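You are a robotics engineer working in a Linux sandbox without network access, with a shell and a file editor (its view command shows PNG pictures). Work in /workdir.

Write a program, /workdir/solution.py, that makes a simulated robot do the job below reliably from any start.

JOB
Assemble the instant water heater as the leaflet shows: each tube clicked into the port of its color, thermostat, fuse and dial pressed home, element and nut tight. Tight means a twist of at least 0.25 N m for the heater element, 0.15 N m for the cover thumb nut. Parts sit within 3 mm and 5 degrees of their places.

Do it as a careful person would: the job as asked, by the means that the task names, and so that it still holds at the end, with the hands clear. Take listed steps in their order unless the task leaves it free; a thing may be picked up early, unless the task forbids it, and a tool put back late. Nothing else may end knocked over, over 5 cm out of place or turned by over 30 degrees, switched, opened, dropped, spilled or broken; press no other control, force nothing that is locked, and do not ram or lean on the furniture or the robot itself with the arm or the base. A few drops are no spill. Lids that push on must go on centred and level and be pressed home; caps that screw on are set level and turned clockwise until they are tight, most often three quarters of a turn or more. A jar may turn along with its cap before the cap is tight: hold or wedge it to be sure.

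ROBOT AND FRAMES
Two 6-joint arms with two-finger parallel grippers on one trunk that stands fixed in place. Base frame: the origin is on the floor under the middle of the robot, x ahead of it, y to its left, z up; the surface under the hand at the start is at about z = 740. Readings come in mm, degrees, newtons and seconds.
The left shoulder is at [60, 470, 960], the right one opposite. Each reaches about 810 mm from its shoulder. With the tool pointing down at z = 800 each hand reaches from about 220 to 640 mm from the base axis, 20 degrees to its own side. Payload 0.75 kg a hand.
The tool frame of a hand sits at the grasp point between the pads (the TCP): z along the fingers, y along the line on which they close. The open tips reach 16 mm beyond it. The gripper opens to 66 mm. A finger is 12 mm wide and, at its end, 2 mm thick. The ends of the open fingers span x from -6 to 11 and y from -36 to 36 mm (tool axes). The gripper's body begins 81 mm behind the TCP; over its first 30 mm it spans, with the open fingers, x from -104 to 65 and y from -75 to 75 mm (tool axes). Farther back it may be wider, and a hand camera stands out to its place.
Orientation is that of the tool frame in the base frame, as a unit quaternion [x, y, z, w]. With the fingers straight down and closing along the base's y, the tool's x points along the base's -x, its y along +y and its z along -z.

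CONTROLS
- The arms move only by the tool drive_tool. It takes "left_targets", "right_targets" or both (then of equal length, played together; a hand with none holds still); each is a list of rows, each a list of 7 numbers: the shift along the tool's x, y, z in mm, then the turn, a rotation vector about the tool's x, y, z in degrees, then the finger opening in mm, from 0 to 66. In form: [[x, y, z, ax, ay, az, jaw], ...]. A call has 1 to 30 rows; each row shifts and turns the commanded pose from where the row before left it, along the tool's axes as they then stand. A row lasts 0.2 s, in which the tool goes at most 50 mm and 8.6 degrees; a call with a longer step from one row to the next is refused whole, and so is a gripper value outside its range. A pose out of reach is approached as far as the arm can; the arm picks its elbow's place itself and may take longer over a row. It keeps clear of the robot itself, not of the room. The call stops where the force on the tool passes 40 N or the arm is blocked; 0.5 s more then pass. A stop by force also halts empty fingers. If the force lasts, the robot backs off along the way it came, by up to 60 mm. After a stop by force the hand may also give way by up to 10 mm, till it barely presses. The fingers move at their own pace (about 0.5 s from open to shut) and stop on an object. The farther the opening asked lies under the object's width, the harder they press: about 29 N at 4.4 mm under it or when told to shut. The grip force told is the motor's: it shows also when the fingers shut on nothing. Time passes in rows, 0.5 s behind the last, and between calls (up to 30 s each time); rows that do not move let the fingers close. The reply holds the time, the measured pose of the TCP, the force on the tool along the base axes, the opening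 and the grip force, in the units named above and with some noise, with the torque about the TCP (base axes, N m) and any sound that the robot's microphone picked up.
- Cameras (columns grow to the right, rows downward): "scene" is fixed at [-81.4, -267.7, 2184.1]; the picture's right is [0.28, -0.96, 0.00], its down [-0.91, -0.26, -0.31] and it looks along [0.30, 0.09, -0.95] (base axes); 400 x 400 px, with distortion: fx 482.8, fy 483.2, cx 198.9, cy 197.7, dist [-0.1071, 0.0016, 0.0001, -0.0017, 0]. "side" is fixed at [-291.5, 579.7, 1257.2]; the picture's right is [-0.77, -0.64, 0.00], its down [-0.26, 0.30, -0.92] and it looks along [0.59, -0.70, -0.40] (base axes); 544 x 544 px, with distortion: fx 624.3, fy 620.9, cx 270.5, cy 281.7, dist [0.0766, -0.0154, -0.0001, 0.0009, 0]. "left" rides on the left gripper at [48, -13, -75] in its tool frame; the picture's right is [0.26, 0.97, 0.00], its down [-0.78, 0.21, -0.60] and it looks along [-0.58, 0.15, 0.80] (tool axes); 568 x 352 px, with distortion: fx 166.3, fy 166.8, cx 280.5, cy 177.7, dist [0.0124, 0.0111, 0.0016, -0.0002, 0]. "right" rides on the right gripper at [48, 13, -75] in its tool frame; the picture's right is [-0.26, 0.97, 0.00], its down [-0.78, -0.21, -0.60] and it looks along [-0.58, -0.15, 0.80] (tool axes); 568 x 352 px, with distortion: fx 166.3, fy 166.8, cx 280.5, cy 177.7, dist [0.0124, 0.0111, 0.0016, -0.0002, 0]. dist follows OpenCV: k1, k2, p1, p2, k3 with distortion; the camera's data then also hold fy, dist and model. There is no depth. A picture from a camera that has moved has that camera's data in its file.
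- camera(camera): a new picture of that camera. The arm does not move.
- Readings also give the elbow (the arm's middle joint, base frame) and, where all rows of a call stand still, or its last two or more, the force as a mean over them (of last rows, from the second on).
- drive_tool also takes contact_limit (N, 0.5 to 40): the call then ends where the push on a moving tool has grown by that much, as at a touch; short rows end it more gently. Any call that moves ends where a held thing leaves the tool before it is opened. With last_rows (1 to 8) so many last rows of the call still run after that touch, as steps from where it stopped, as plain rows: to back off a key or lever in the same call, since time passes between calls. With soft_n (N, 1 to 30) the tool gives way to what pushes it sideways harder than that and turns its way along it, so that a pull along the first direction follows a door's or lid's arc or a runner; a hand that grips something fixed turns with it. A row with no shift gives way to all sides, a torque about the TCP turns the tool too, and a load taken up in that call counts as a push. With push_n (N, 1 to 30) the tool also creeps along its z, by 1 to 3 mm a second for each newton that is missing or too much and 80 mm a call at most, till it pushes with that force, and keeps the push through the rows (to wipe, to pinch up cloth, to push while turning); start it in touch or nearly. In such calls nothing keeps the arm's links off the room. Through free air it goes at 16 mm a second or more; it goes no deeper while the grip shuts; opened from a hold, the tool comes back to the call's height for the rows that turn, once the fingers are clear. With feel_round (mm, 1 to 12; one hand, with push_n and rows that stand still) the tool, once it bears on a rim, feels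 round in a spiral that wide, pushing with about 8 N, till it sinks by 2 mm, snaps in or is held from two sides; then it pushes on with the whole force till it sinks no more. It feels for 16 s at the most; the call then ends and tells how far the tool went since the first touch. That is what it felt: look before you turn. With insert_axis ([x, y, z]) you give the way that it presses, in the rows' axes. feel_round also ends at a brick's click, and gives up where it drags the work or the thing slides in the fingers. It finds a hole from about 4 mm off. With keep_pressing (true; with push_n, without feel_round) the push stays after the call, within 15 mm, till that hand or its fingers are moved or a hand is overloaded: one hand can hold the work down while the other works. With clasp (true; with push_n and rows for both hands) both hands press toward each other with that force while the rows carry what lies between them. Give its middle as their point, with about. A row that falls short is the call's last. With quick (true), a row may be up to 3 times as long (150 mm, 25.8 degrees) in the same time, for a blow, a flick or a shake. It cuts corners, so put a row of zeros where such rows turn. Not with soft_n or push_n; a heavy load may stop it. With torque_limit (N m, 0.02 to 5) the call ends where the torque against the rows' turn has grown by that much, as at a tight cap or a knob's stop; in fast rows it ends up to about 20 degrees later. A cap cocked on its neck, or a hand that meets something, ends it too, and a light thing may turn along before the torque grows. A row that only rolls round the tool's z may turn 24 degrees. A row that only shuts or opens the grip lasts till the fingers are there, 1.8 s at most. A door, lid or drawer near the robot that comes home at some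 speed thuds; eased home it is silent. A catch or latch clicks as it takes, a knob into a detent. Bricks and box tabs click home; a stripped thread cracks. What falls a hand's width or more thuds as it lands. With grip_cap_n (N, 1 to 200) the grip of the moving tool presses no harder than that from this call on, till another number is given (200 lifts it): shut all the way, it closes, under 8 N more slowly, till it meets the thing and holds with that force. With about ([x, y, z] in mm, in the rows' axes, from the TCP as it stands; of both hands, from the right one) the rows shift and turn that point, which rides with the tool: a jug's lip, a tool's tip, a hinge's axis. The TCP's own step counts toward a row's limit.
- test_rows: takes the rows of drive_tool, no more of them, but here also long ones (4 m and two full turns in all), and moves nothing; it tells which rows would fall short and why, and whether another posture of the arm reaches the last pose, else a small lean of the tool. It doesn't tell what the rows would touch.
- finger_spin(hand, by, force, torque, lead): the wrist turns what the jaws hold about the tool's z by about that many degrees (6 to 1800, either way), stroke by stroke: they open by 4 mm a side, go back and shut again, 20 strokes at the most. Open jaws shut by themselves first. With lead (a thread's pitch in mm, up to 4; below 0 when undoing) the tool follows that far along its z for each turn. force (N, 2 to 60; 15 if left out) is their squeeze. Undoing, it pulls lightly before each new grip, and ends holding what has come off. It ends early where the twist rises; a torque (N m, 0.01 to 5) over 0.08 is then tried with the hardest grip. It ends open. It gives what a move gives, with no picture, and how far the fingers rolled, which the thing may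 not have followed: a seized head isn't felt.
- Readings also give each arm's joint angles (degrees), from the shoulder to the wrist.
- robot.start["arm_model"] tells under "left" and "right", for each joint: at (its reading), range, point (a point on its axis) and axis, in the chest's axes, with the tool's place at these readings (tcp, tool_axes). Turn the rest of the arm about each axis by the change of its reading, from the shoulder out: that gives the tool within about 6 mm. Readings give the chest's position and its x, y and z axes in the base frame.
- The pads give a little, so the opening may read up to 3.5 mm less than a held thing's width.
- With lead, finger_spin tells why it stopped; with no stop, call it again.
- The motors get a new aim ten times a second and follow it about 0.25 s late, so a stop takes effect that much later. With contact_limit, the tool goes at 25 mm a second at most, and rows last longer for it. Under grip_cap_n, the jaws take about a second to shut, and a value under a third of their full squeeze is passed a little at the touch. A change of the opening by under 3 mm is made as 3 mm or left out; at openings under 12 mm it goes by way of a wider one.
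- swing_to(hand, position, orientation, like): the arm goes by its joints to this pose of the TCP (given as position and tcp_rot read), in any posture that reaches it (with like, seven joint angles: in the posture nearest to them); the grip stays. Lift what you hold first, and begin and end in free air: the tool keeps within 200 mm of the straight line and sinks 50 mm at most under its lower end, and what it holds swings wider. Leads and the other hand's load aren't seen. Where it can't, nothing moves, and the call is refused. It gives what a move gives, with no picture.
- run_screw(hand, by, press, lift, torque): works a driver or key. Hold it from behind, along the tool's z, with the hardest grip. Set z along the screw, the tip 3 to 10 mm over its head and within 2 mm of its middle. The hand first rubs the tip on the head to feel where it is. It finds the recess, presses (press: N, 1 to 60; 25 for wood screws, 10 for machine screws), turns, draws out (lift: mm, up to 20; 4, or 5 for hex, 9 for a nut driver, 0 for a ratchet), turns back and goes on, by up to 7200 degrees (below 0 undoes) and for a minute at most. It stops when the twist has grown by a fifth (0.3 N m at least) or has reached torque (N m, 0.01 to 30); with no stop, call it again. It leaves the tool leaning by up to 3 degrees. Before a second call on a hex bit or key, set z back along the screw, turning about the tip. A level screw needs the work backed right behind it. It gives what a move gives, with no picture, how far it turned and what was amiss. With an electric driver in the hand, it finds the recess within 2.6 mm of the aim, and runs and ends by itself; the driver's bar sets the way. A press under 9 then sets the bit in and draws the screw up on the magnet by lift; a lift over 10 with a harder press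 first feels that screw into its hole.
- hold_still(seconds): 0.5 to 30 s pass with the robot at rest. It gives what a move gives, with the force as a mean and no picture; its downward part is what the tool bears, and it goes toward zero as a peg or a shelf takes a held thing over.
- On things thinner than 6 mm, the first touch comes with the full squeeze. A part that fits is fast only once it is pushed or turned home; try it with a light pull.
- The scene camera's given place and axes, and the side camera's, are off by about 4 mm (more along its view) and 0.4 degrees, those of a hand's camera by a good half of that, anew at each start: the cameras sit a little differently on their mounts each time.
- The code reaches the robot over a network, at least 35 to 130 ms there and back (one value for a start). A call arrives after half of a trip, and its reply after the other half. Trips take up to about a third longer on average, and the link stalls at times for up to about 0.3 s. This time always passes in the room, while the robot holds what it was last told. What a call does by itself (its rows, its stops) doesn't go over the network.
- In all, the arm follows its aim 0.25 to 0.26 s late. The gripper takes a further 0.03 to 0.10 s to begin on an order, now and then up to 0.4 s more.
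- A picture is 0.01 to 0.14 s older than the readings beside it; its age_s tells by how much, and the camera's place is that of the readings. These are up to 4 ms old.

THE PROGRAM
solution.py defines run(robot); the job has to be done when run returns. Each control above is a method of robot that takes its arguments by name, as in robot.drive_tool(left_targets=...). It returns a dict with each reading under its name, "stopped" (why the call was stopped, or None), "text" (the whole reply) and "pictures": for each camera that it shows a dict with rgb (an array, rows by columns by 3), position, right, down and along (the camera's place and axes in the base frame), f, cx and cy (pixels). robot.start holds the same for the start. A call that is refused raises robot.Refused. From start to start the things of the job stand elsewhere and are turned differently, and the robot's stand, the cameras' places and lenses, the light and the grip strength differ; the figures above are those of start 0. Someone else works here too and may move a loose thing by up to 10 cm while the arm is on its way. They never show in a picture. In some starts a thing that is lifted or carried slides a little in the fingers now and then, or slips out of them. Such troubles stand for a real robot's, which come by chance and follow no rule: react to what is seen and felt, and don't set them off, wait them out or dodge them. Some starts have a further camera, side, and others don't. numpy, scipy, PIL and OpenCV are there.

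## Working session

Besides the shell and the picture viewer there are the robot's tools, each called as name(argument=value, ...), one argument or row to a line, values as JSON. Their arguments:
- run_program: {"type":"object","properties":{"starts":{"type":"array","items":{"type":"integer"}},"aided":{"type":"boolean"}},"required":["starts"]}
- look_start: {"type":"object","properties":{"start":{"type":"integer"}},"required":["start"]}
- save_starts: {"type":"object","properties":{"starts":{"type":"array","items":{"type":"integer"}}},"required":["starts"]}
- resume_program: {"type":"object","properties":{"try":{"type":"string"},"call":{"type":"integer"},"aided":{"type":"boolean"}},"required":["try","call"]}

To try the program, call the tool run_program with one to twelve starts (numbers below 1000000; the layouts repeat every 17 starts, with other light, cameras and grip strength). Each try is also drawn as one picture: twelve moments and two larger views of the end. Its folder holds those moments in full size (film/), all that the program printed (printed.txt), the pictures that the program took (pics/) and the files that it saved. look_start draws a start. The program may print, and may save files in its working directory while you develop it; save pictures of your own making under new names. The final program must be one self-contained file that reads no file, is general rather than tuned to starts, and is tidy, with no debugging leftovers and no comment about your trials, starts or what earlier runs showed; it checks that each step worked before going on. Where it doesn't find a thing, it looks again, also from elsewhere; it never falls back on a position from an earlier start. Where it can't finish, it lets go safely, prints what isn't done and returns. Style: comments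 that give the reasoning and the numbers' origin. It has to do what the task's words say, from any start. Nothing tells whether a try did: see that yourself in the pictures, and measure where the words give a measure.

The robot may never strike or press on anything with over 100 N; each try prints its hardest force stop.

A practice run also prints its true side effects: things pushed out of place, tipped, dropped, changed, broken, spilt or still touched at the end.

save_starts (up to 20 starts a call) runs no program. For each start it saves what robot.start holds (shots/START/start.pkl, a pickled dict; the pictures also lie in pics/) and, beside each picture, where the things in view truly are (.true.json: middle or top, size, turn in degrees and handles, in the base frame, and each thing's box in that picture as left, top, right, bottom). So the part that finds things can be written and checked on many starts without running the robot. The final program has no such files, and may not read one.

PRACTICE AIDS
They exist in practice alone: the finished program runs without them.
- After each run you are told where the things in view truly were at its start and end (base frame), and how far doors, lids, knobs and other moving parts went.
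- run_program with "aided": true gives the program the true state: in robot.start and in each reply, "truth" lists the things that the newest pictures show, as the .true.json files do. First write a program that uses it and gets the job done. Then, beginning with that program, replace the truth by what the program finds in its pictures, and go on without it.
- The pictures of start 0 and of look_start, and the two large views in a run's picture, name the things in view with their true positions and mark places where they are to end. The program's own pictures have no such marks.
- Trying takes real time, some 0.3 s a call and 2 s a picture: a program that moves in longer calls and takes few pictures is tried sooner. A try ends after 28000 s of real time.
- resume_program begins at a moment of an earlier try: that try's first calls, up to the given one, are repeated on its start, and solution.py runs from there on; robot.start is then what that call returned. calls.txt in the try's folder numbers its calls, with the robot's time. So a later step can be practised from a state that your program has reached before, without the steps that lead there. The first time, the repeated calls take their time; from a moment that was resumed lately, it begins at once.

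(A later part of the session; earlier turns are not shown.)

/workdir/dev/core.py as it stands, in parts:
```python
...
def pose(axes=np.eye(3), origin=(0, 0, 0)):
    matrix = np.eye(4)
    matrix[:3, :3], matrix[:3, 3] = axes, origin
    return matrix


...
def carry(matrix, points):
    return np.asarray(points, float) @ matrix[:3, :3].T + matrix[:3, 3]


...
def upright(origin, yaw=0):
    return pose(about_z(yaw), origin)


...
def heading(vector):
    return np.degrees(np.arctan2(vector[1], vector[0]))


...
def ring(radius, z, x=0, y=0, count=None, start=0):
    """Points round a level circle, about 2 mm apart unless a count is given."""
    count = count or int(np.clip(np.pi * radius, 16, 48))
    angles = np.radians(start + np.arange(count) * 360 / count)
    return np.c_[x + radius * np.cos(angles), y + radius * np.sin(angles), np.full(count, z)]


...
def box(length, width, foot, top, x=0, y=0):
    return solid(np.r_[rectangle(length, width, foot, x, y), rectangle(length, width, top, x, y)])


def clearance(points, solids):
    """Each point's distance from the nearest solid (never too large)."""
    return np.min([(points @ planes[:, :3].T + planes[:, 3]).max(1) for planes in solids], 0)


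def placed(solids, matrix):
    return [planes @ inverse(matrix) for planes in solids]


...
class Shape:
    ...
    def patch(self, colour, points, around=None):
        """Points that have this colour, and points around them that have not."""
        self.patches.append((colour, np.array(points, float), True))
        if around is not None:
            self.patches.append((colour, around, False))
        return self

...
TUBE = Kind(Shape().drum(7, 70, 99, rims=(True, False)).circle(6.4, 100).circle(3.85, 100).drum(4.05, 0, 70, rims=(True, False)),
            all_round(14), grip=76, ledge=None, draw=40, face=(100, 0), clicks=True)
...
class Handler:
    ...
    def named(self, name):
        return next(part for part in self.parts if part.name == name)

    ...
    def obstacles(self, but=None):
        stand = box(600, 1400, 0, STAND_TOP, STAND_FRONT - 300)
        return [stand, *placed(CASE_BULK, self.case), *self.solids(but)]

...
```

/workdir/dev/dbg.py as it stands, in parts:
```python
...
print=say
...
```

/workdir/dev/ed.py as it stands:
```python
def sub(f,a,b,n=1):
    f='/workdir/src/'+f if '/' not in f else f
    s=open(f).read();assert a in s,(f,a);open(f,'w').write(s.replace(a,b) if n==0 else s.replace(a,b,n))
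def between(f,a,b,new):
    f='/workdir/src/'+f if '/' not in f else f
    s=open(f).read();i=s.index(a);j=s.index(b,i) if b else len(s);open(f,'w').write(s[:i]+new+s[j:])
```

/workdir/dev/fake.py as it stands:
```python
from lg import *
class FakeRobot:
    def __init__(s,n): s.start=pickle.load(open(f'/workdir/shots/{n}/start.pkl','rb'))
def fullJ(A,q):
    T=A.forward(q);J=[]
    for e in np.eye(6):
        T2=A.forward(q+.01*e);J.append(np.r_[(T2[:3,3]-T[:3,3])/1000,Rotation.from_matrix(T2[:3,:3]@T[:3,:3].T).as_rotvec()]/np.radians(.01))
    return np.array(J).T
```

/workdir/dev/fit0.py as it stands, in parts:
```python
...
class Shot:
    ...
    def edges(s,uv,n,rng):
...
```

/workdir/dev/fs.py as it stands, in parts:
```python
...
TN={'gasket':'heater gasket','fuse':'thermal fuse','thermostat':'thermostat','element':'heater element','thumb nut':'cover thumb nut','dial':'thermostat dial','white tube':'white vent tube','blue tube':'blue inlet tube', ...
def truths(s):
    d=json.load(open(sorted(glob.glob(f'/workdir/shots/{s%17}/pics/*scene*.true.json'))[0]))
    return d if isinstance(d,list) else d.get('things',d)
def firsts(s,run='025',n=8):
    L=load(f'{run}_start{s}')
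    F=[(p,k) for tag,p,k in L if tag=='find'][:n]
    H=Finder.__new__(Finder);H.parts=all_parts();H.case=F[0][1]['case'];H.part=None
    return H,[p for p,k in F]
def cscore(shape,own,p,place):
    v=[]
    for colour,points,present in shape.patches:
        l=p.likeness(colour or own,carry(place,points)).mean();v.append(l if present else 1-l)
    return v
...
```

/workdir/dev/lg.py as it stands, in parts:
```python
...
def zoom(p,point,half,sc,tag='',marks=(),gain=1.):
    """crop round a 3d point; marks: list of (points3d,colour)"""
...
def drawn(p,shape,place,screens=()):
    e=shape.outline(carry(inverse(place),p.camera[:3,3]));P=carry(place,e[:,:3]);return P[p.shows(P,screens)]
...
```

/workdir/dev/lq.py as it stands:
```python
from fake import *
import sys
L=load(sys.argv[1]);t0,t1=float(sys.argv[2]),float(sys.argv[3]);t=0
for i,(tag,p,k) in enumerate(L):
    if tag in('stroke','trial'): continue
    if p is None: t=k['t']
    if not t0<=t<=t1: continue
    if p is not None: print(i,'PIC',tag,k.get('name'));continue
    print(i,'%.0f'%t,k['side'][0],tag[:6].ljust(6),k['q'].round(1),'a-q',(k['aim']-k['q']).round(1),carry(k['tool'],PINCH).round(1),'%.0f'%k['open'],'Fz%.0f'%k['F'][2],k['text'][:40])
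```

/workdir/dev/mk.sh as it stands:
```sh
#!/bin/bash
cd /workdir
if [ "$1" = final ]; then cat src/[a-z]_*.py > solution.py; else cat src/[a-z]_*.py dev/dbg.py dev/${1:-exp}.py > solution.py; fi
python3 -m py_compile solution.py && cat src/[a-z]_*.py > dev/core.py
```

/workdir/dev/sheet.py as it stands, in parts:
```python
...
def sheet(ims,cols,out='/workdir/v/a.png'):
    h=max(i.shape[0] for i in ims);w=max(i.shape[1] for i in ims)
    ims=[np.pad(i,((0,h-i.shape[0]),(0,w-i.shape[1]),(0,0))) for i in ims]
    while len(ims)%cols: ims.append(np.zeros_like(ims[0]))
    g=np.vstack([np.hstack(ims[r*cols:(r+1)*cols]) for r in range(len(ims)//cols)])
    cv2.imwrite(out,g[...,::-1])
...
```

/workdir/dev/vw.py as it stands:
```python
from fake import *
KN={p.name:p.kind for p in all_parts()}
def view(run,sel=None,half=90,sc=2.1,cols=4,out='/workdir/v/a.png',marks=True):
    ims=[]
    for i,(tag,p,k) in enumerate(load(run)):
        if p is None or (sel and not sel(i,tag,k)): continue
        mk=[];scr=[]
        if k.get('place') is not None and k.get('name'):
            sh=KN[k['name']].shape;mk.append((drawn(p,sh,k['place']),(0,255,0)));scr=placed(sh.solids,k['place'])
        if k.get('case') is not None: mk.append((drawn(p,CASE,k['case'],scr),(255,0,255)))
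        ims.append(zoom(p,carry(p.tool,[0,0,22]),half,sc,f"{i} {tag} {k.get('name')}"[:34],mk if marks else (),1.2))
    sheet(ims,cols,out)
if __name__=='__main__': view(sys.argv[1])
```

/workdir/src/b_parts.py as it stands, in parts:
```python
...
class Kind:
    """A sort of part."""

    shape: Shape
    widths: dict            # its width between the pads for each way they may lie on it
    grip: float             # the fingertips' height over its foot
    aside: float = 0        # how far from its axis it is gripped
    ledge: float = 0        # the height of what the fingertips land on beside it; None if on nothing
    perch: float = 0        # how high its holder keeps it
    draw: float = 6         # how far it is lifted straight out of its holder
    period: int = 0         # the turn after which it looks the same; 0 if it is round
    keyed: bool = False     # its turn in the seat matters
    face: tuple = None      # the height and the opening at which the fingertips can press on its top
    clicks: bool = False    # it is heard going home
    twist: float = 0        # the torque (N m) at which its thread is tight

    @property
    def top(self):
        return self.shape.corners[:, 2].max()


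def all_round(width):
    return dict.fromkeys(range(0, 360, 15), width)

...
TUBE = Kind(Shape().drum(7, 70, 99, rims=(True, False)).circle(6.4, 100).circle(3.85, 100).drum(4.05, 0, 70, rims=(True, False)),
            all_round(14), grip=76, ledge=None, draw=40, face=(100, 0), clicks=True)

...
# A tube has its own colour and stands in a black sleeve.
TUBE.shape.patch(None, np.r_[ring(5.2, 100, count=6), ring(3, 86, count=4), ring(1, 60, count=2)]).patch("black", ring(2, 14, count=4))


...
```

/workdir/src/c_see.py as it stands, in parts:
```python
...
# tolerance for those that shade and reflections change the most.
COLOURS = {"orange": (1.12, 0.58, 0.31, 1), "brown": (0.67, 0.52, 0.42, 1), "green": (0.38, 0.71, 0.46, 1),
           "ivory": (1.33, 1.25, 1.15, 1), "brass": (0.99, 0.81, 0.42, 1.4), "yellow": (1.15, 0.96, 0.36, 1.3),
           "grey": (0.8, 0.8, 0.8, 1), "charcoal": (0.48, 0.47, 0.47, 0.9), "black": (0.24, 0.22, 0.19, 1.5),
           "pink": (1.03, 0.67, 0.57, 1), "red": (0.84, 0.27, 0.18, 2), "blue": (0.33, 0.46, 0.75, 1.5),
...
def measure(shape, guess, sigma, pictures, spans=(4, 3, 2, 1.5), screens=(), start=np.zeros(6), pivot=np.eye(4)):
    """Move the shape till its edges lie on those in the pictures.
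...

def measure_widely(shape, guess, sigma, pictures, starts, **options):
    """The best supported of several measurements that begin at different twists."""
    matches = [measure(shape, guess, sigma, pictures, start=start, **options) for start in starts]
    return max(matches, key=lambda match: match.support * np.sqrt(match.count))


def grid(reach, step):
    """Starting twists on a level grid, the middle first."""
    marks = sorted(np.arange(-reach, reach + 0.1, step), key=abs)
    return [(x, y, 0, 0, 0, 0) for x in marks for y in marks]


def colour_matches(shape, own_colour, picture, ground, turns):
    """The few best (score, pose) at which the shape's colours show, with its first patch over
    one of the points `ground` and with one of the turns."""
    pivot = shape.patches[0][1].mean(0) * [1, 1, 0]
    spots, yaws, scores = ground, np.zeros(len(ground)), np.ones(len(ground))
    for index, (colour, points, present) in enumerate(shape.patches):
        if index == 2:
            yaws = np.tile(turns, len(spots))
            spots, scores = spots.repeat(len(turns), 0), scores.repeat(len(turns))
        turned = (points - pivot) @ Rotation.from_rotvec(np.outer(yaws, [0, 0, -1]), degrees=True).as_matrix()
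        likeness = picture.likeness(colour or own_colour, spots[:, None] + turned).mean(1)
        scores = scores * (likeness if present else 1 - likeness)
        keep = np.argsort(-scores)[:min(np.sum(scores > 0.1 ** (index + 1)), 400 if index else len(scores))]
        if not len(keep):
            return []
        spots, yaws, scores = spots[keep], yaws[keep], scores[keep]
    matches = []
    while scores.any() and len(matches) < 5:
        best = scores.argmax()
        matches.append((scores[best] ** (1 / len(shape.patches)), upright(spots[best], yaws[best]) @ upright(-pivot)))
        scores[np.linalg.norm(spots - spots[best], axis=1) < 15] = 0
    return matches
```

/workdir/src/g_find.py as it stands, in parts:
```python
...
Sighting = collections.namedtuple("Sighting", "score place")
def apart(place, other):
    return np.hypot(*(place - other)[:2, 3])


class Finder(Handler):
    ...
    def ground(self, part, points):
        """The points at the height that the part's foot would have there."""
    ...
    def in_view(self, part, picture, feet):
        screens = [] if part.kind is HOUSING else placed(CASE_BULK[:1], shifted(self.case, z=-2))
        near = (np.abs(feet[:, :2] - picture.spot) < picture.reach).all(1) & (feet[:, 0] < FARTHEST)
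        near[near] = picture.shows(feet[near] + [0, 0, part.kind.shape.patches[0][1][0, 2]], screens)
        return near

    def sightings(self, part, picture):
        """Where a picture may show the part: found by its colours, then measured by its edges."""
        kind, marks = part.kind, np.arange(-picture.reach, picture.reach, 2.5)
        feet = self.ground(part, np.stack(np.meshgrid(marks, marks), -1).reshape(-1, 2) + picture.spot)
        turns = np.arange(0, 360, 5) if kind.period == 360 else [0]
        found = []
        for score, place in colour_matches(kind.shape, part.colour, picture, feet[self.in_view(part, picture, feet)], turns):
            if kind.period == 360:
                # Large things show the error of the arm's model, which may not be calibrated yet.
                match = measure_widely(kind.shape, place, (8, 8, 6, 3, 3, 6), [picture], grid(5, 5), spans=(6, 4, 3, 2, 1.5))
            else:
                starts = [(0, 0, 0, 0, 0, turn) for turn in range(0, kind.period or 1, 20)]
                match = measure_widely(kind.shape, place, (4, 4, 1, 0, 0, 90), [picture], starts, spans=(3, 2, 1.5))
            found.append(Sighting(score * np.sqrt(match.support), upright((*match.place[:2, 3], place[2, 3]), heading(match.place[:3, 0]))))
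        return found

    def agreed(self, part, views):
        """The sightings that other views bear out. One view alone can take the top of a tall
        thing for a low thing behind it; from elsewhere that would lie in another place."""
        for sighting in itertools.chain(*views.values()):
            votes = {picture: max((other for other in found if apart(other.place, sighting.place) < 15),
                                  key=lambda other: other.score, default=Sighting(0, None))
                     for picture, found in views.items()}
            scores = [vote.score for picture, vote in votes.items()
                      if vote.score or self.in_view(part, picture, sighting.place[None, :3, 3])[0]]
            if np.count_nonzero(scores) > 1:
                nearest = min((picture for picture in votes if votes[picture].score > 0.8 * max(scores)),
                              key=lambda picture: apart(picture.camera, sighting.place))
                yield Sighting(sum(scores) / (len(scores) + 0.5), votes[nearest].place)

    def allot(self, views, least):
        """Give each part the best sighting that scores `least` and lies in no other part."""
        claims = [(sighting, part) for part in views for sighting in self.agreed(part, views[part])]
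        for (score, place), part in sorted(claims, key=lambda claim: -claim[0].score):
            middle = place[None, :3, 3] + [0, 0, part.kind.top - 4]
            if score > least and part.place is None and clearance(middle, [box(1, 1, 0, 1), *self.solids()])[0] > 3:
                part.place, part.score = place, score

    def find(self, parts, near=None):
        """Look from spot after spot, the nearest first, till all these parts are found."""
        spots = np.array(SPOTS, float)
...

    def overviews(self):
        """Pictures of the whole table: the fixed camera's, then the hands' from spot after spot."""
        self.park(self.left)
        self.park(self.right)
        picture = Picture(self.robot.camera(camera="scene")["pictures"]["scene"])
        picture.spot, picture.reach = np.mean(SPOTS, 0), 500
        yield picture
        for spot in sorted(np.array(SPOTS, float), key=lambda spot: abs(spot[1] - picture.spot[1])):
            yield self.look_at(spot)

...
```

View /workdir/v/a.png

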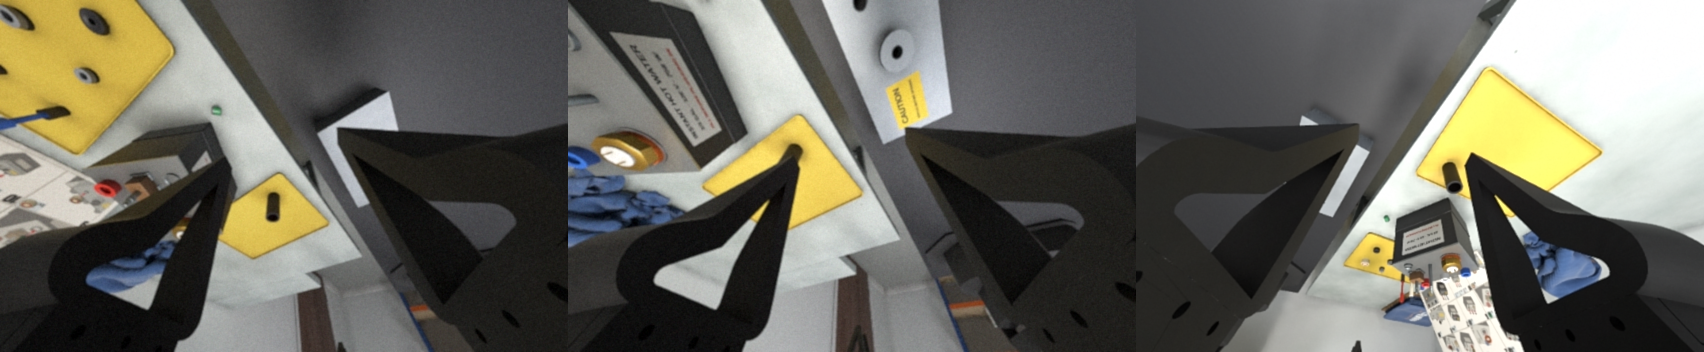

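```bash
cd /workdir && cp -r src old/src_025 && cd dev && cat > e1.py <<'E'
from ed import *
sub('c_see.py','"charcoal": (0.48, 0.47, 0.47, 0.9)','"charcoal": (0.39, 0.38, 0.38, 1.1)')
sub('c_see.py','"green": (0.38, 0.71, 0.46, 1)','"green": (0.44, 0.74, 0.49, 1.2)')
sub('c_see.py','"brass": (0.99, 0.81, 0.42, 1.4)','"brass": (0.85, 0.66, 0.31, 1.4)')
between('c_see.py','def measure_widely','def grid','''def measure_widely(shape, guess, sigma, pictures, starts, within=np.inf, **options):
    """The best supported of several measurements that begin at different twists. Print and
    glare lend chance support to wrong poses, so one `within` mm off the guess counts 40 % less."""
    def merit(match):
        return match.support * np.sqrt(match.count) * np.exp(-np.sum(((match.place - guess)[:3, 3] / within) ** 2) / 2)

    return max((measure(shape, guess, sigma, pictures, start=start, **options) for start in starts), key=merit)


''')
between('c_see.py','def colour_matches','',"""def colour_matches(shape, own_colour, picture, ground, turns):
    \"\"\"The few poses at which the shape's colours show best, with its first patch over one of the
    points `ground` and with one of the turns.\"\"\"
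    pivot = shape.patches[0][1].mean(0) * [1, 1, 0]
    spots, yaws, scores = ground, np.zeros(len(ground)), np.ones(len(ground))
    for index, (colour, points, present) in enumerate(shape.patches):
        if index == 2:
            yaws = np.tile(turns, len(spots))
            spots, scores = spots.repeat(len(turns), 0), scores.repeat(len(turns))
        turned = (points - pivot) @ Rotation.from_rotvec(np.outer(yaws, [0, 0, -1]), degrees=True).as_matrix()
        likeness = picture.likeness(colour or own_colour, spots[:, None] + turned).mean(1)
        scores = scores * (likeness if present else 1 - likeness)
        keep = np.argsort(-scores)[:min(np.sum(scores > 0.1 ** (index + 1)), 400 if index else len(scores))]
        if not len(keep):
            return []
        spots, yaws, scores = spots[keep], yaws[keep], scores[keep]
    places = []
    while scores.any() and len(places) < 8:
        best = scores.argmax()
        places.append(upright(spots[best], yaws[best]) @ upright(-pivot))
        scores[np.linalg.norm(spots - spots[best], axis=1) < 15] = 0
    return places


def colour_score(shape, own_colour, picture, place):
    \"\"\"From 0 to 1, how well the picture has the shape's colours at this pose.\"\"\"
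    shares = [abs(picture.likeness(colour or own_colour, carry(place, points)).mean() - (not present))
              for colour, points, present in shape.patches]
    return np.prod(shares) ** (1 / len(shares))
""")
between('g_find.py','    def sightings','    def overviews','''    def sightings(self, part, picture):
        """Where a picture may show the part: found by its colours, then measured by its edges."""
        kind, marks = part.kind, np.arange(-picture.reach, picture.reach, 2.5)
        feet = self.ground(part, np.stack(np.meshgrid(marks, marks), -1).reshape(-1, 2) + picture.spot)
        turns = np.arange(0, 360, 5) if kind.period == 360 else [0]
        found = []
        for place in colour_matches(kind.shape, part.colour, picture, feet[self.in_view(part, picture, feet)], turns):
            if kind.period == 360:
                # Large things show the error of the arm's model, which may not be calibrated yet.
                match = measure_widely(kind.shape, place, (8, 8, 6, 3, 3, 6), [picture], grid(5, 5), spans=(6, 4, 3, 2, 1.5))
            else:
                starts = [(0, 0, 0, 0, 0, turn) for turn in range(0, kind.period or 1, 20)]
                match = measure_widely(kind.shape, place, (4, 4, 1, 0, 0, 90), [picture], starts, spans=(3, 2, 1.5))
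            found.append(Sighting(match.support * colour_score(kind.shape, part.colour, picture, match.place),
                                  upright((*match.place[:2, 3], place[2, 3]), heading(match.place[:3, 0]))))
        return found

    def agreed(self, part, views):
        """The sightings that other views bear out. One view alone can take the top of a tall
        thing for a low thing behind it; from elsewhere that would lie in another place."""
        for sighting in itertools.chain(*views.values()):
            votes = {picture: max((other for other in found if apart(other.place, sighting.place) < 15),
                                  key=lambda other: other.score, default=Sighting(0, None))
                     for picture, found in views.items()}
            scores = sorted(vote.score for picture, vote in votes.items()
                            if vote.score or self.in_view(part, picture, sighting.place[None, :3, 3])[0])
            if len(scores) > 1 and scores[-2]:
                nearest = min((picture for picture in votes if votes[picture].score > 0.8 * scores[-1]),
                              key=lambda picture: apart(picture.camera, sighting.place))
                # Glare or a finger may spoil a view, so the two best count the most.
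                yield Sighting((np.sqrt(scores[-1] * scores[-2]) * 2 + np.mean(scores)) / 3, votes[nearest].place)

    def vacant(self, part, place):
        """Whether nothing that is known stands there: ports and collets look much like the nut."""
        return clearance(place[None, :3, 3] + [0, 0, part.kind.top - 4], self.obstacles(part))[0] > 3

    def allot(self, views, least):
        """Give each part the best sighting that scores `least`."""
        claims = [(sighting, part) for part in views for sighting in self.agreed(part, views[part])]
        for (score, place), part in sorted(claims, key=lambda claim: -claim[0].score):
            if score > least and part.place is None and self.vacant(part, place):
                part.place, part.score = place, score

''')
E
python3 e1.py; cd ..; python3 - <<'E'
s=open('/workdir/src/g_find.py').read()
print('def find(' in s)
E
dev/mk.sh full; cd dev; cat > fs3.py <<'E'
from fs import *
for s in map(int,sys.argv[2:]):
    H,P=firsts(s,sys.argv[1]);T=truths(s)
    views={part:{p:H.sightings(part,p) for p in P} for part in H.parts}
    H.allot(views,0.2);out=str(s)
    for part in H.parts:
        if part.name not in TN: continue
        tr=np.array([t['centre'][:2] for t in T if t['name']==TN[part.name]])
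        d=lambda x:np.linalg.norm(tr-x.place[:2,3],axis=1).min()
        A=list(H.agreed(part,views[part]));S=[x for f in views[part].values() for x in f]
        tru=[max([x.score for x in A if np.linalg.norm(t-x.place[:2,3])<25],default=0) for t in tr]
        fal=max([x.score for x in A if d(x)>=25 and H.vacant(part,x.place)],default=0)
        f1=max([x.score for x in S if d(x)>=25 and H.vacant(part,x.place)],default=0)
        out+=f" {part.name[:4]} {min(tru)*100:.0f}/{fal*100:.0f}/{f1*100:.0f}"
    print(out,flush=True)
E
time (python3 fs3.py 025 1 2 4 6 9 & python3 fs3.py 025 10 13 14 15 16; wait)
```

```text
False
10 gask 87/8/9 elem 0/13/24 ther 84/28/37 fuse 81/0/0 coll 49/14/47 cove 76/16/19 thum 74/28/52 dial 78/7/18 blue 35/0/12 whit 51/16/32 red  36/0/16
1 gask 81/8/13 elem 69/11/18 ther 56/28/37 fuse 87/0/0 coll 55/28/42 cove 82/18/21 thum 70/30/35 dial 72/13/14 blue 48/3/18 whit 34/44/48 red  52/0/7
2 gask 85/12/16 elem 67/11/19 ther 79/27/35 fuse 86/0/0 coll 50/13/32 cove 0/7/18 thum 78/24/36 dial 80/9/24 blue 33/9/10 whit 48/19/24 red  33/0/0
13 gask 90/11/16 elem 38/9/20 ther 49/24/31 fuse 78/0/0 coll 63/16/48 cove 85/14/17 thum 83/21/34 dial 82/7/22 blue 57/5/9 whit 57/16/35 red  55/0/23
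4 gask 95/11/13 elem 0/13/21 ther 87/26/29 fuse 84/0/0 coll 60/21/55 cove 87/21/21 thum 87/15/39 dial 71/13/21 blue 54/7/14 whit 52/15/29 red  45/0/5
14 gask 86/10/12 elem 74/10/21 ther 71/23/32 fuse 87/0/0 coll 61/13/38 cove 84/16/14 thum 82/23/26 dial 83/10/16 blue 40/11/22 whit 55/23/40 red  38/0/9
6 gask 88/13/17 elem 68/13/20 ther 80/26/33 fuse 88/0/0 coll 69/24/49 cove 0/11/20 thum 84/22/31 dial 83/8/21 blue 52/9/20 whit 63/20/26 red  52/0/0
15 gask 91/11/12 elem 0/9/15 ther 73/23/30 fuse 78/0/0 coll 52/17/32 cove 87/17/18 thum 84/26/30 dial 76/6/20 blue 56/7/12 whit 69/18/30 red  43/0/4
9 gask 87/15/20 elem 51/14/27 ther 72/32/47 fuse 83/0/0 coll 57/27/35 cove 51/12/19 thum 89/25/32 dial 83/12/25 blue 49/8/27 whit 65/24/40 red  44/0/7
16 gask 93/10/12 elem 59/11/18 ther 81/29/38 fuse 85/0/0 coll 65/12/54 cove 82/19/20 thum 80/17/39 dial 75/9/15 blue 57/8/12 whit 65/18/32 red  60/0/9
real	2m2.158s
user	3m58.799s
sys	0m2.197s
```

```bash
cd /workdir/dev && cat > t12.py <<'E'
from fs import *
ims=[]
for s,name in ((1,'white tube'),(2,'blue tube'),(2,'red tube'),(10,'blue tube')):
    H,P=firsts(s);part=H.named(name)
    S=sorted([(x.score,j,x.place) for j,p in enumerate(P) for x in H.sightings(part,p) if H.vacant(part,x.place)],key=lambda x:-x[0])[:5]
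    for sc,j,pl in S:
        p=P[j];m=measure(TUBE.shape,pl,(4,4,1,0,0,90),[p],spans=(3,2,1.5))
        print(s,name,j,round(sc,2),pl[:3,3].round(),round(m.support,2),np.round(cscore(TUBE.shape,part.colour,p,pl),2))
        ims.append(zoom(p,carry(pl,[0,0,60]),36,4.5,f"{s} {j} {sc:.2f}",[(drawn(p,TUBE.shape,pl),(0,255,0))]))
sheet(ims,5,'/workdir/v/a.png')
E
python3 t12.py
```

```text
1 white tube 0 0.55 [ 461. -376.  744.] 0.83 [0.63 0.69]
1 white tube 2 0.48 [ 636. -361.  744.] 0.61 [0.75 0.93]
1 white tube 1 0.41 [ 637. -366.  744.] 0.54 [0.77 0.77]
1 white tube 2 0.4 [ 630. -345.  744.] 0.53 [0.63 0.94]
1 white tube 5 0.32 [511. 142. 744.] 0.47 [0.66 0.69]
2 blue tube 2 0.41 [ 513. -356.  744.] 0.65 [0.72 0.66]
2 blue tube 0 0.29 [ 513. -356.  744.] 0.42 [0.53 0.83]
2 blue tube 1 0.2 [ 511. -360.  744.] 0.43 [0.56 0.82]
2 blue tube 1 0.18 [ 519. -349.  744.] 0.47 [0.34 0.41]
2 blue tube 0 0.15 [ 524. -351.  744.] 0.42 [0.32 0.44]
2 red tube 2 0.38 [ 503. -492.  744.] 0.47 [0.84 0.89]
2 red tube 3 0.31 [ 504. -493.  744.] 0.41 [0.7  0.81]
2 red tube 0 0.27 [ 501. -495.  744.] 0.44 [0.54 0.73]
2 red tube 1 0.2 [ 499. -491.  744.] 0.36 [0.6  0.46]
2 red tube 3 0.17 [ 514. -502.  744.] 0.52 [0.47 0.23]
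10 blue tube 3 0.39 [ 521. -334.  744.] 0.58 [0.56 0.88]
10 blue tube 2 0.35 [ 516. -332.  744.] 0.53 [0.69 0.9 ]
10 blue tube 1 0.34 [ 519. -333.  744.] 0.59 [0.63 0.66]
10 blue tube 3 0.21 [ 537. -335.  744.] 0.5 [0.38 0.45]
10 blue tube 0 0.14 [ 517. -338.  744.] 0.45 [0.3  0.41]
```

View /workdir/v/a.png

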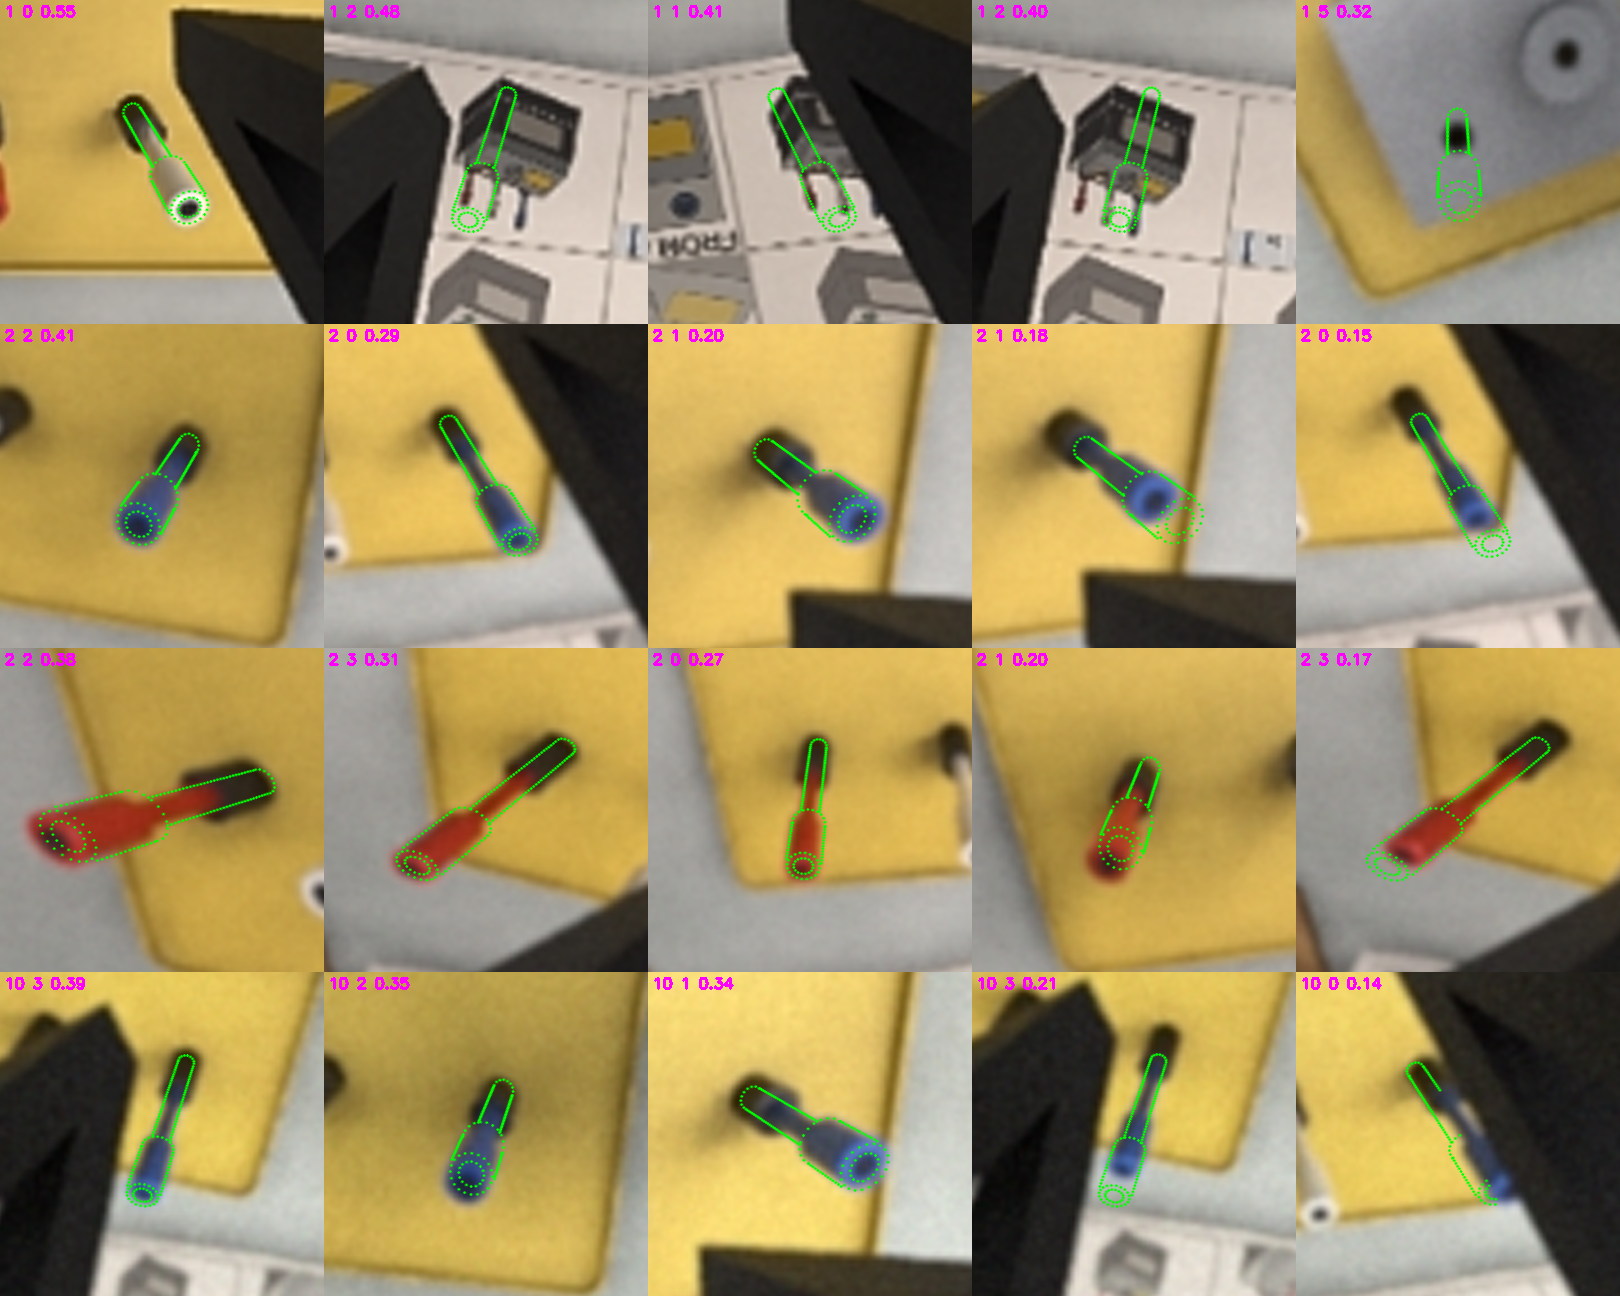

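```bash
cd /workdir/dev && cat > e2.py <<'E'
from ed import *
sub('b_parts.py','''    perch: float = 0        # how high its holder keeps it
''','''    perch: float = 0        # how high its holder keeps it
    sunk: float = 0         # how much of it the holder hides
''')
sub('b_parts.py','grip=76, ledge=None, draw=40','grip=76, ledge=None, sunk=32, draw=40')
sub('b_parts.py','''TUBE.shape.patch(None, np.r_[ring(5.2, 100, count=6), ring(3, 86, count=4), ring(1, 60, count=2)]).patch("black", ring(2, 14, count=4))''',
'''TUBE.shape.patch(None, np.r_[ring(5.2, 100, count=6), ring(3, 86, count=4), ring(1, 60, count=2)])
TUBE.shape.patch("black", ring(2, 14, count=4), ring(20, 0, count=8))''')
sub('b_parts.py','''        return self.shape.corners[:, 2].max()
''','''        return self.shape.corners[:, 2].max()

    def holder(self, place):
        return placed([box(40, 40, -9, self.sunk)], place) if self.sunk else []
''')
sub('g_find.py','''match = measure_widely(kind.shape, place, (4, 4, 1, 0, 0, 90), [picture], starts, spans=(3, 2, 1.5))''',
'''sigma = (4, 4, 1 + kind.top / 20, 0, 0, 90)
                match = measure_widely(kind.shape, place, sigma, [picture], starts, spans=(3, 2, 1.5), screens=kind.holder(place))''')
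E
python3 e2.py; ./mk.sh full; time (python3 fs3.py 025 1 2 4 6 9 & python3 fs3.py 025 10 13 14 15 16; wait)
```

```text
1 gask 80/8/12 elem 69/10/19 ther 57/28/37 fuse 87/0/0 coll 55/29/42 cove 82/18/21 thum 70/39/41 dial 72/12/14 blue 66/8/21 whit 50/39/41 red  67/0/13
10 gask 87/8/9 elem 0/13/25 ther 84/29/38 fuse 81/0/0 coll 49/15/46 cove 76/16/19 thum 75/29/52 dial 78/7/17 blue 58/0/16 whit 66/19/37 red  57/0/11
2 gask 85/13/17 elem 67/11/20 ther 79/25/34 fuse 85/0/0 coll 51/13/32 cove 0/7/18 thum 79/22/36 dial 80/9/24 blue 52/10/13 whit 58/26/36 red  48/0/7
13 gask 91/11/16 elem 37/9/22 ther 49/23/31 fuse 78/0/0 coll 63/15/48 cove 85/14/17 thum 83/20/34 dial 81/7/21 blue 74/8/13 whit 73/25/53 red  70/0/15
4 gask 94/11/13 elem 0/13/24 ther 86/25/28 fuse 84/0/0 coll 60/18/55 cove 87/21/21 thum 87/16/39 dial 70/13/20 blue 68/10/22 whit 67/22/37 red  62/0/14
14 gask 86/11/12 elem 77/10/19 ther 71/23/32 fuse 87/0/0 coll 61/12/38 cove 84/16/14 thum 82/14/25 dial 83/9/16 blue 62/11/26 whit 68/21/41 red  57/6/14
6 gask 88/14/17 elem 69/13/20 ther 80/26/32 fuse 89/0/0 coll 67/23/49 cove 0/11/20 thum 84/20/29 dial 84/8/22 blue 69/11/25 whit 78/27/34 red  64/0/0
15 gask 92/11/12 elem 0/9/18 ther 72/24/30 fuse 78/0/0 coll 51/15/32 cove 87/17/18 thum 84/25/30 dial 76/7/20 blue 69/8/20 whit 83/14/29 red  57/0/2
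9 gask 87/15/20 elem 50/14/27 ther 71/32/48 fuse 83/0/0 coll 57/27/35 cove 51/12/19 thum 88/24/32 dial 83/12/26 blue 66/11/31 whit 81/34/41 red  57/0/12
16 gask 93/10/12 elem 58/12/18 ther 83/29/37 fuse 84/0/0 coll 65/12/53 cove 82/19/20 thum 80/17/39 dial 76/9/13 blue 70/11/16 whit 77/21/32 red  70/0/10
real	2m9.615s
user	4m13.487s
sys	0m2.564s
```

```bash
cd /workdir && for d in runs/0*; do n=$(grep -c "held thing left" $d/calls.txt 2>/dev/null); m=$(grep -h "held thing left" $d/say.txt $d/printed.txt 2>/dev/null | grep '!' | sed 's/stopped in//;s/: the held.*//' | tr '\n' ' ' | tr -s ' '); [ -n "$m" -o "$n" != 0 ] && echo "$d $n $m"; done; head -5 runs/025_start1/calls.txt | cut -c1-200; cat runs/025_start1/printed.txt | head -20 | cut -c1-200; cd dev; python3 lq.py 025_start1 186 200 | cut -c1-170; python3 lq.py 025_start1 512 528 | cut -c1-170
```

```text
runs/019_start12 0  ! 521 row 5 (right hand) 
runs/020_start3 0  ! 109 row 6 (left hand) 
runs/021_start3 0  ! 619 row 4 (right hand) ! 641 row 10 (right hand) ! 660 row 10 (right hand) 
runs/025_start1 0  ! 195 row 11 (left hand) ! 524 row 6 (left hand) 
runs/025_start13 0  ! 946 row 6 (right hand) 
runs/025_start14 0  ! 1163 row 9 (right hand) 
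1 0.8 s swing_to
2 1.6 s swing_to
3 7.2 s drive_tool
4 9.4 s drive_tool
5 9.5 s camera
72 186 l dip    [-55.7  19.  108.8   1.1  43.4   3.7] a-q [-0.1 -0.2 -0.3 -0.3  0.3 -0.2] [314.2 120.7 828.6] 62 Fz3 
73 188 l dip    [-55.7  19.6 108.9   1.2  43.4   3.5] a-q [-0.1 -0.2 -0.4 -0.4  0.2 -0. ] [313.  122.3 824.2] 62 Fz3 
74 PIC standing element
75 189 l dip    [-55.6  20.3 108.8   0.9  43.5   3.8] a-q [-0.2 -0.2 -0.3 -0.1  0.1 -0.3] [312.3 123.2 819.5] 62 Fz3 
76 190 l dip    [-55.6  20.6 108.9   1.1  43.9   3.6] a-q [-0.1 -0.4 -0.4 -0.3 -0.3 -0.1] [310.8 125.6 816.5] 62 Fz3 
77 191 l dip    [-55.7  20.4 108.8   0.7  43.7   3.6] a-q [-0.1 -1.6 -0.3  0.1 -0.1 -0.1] [310.4 123.7 818.5] 62 Fz-4 
78 192 l grip   [-55.7  20.4 108.9   0.8  43.6   3.5] a-q [-0.1 -1.6 -0.4  0.1 -0.  -0. ] [310.4 123.5 818.6] 43 Fz-1 
79 195 l follow [-55.7  14.7 105.5   0.9  52.5   3.1] a-q [0. 0. 0. 0. 0. 0.] [311.1 123.2 872.1] 0 Fz1 stopped in row 11 (left hand): the held 
80 199 l follow [-55.7  12.4 102.5   0.8  58.8   3.3] a-q [-0.  -1.1 -0.5  0.1  0.  -0.1] [309.7 124.8 901.9] 0 Fz-2 
275 513 l dip    [-33.7  41.3  78.1   1.4  59.1  26.4] a-q [ 0.  -2.2 -0.3 -0.   0.2  0. ] [498.7 188.  785.9] 48 Fz-4 
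276 514 l dip    [-33.6  40.8  78.1   1.4  59.4  26.5] a-q [-0.  -2.3 -0.3 -0.  -0.1 -0.1] [499.4 188.2 790.2] 48 Fz-3 
277 PIC standing cover
278 516 l dip    [-33.6  40.8  78.3   1.5  58.9  26.5] a-q [-0.  -0.5 -0.4 -0.   0.4 -0.1] [500.1 187.4 789.6] 48 Fz4 
279 517 l dip    [-33.6  41.6  78.4   1.4  59.5  26.5] a-q [-0.  -0.7 -0.5  0.1 -0.1 -0.1] [495.7 190.3 781.9] 48 Fz2 
280 518 l dip    [-33.6  41.7  78.2   1.5  59.2  26.4] a-q [-0.  -2.1 -0.3 -0.1  0.2 -0. ] [497.6 189.4 782.4] 48 Fz-4 
281 519 l dip    [-33.7  41.3  78.4   1.5  59.4  26.4] a-q [ 0.  -2.2 -0.5 -0.1 -0.   0. ] [496.9 189.4 784.5] 48 Fz-6 
282 520 l grip   [-33.7  41.3  78.3   1.6  59.1  26.5] a-q [ 0.  -2.2 -0.4 -0.1  0.2 -0.1] [498.2 188.7 785. ] 29 Fz-1 
283 522 l follow [-33.6  40.8  77.9   1.5  60.3  26.6] a-q [-0.  -1.7 -0.7  0.   0.2 -0.1] [497.6 189.3 790.8] 29 Fz-3 
284 524 l follow [-33.7  31.5  77.9   1.5  60.5  26.5] a-q [0. 0. 0. 0. 0. 0.] [514.4 177.4 874.8] 0 Fz-1 stopped in row 6 (left hand): the held t
285 528 l follow [-33.7  30.2  74.3   1.5  66.3  26.5] a-q [-0.  -1.6 -0.3  0.1 -0.2 -0. ] [512.9 178.3 902.9] 0 Fz-2 
```

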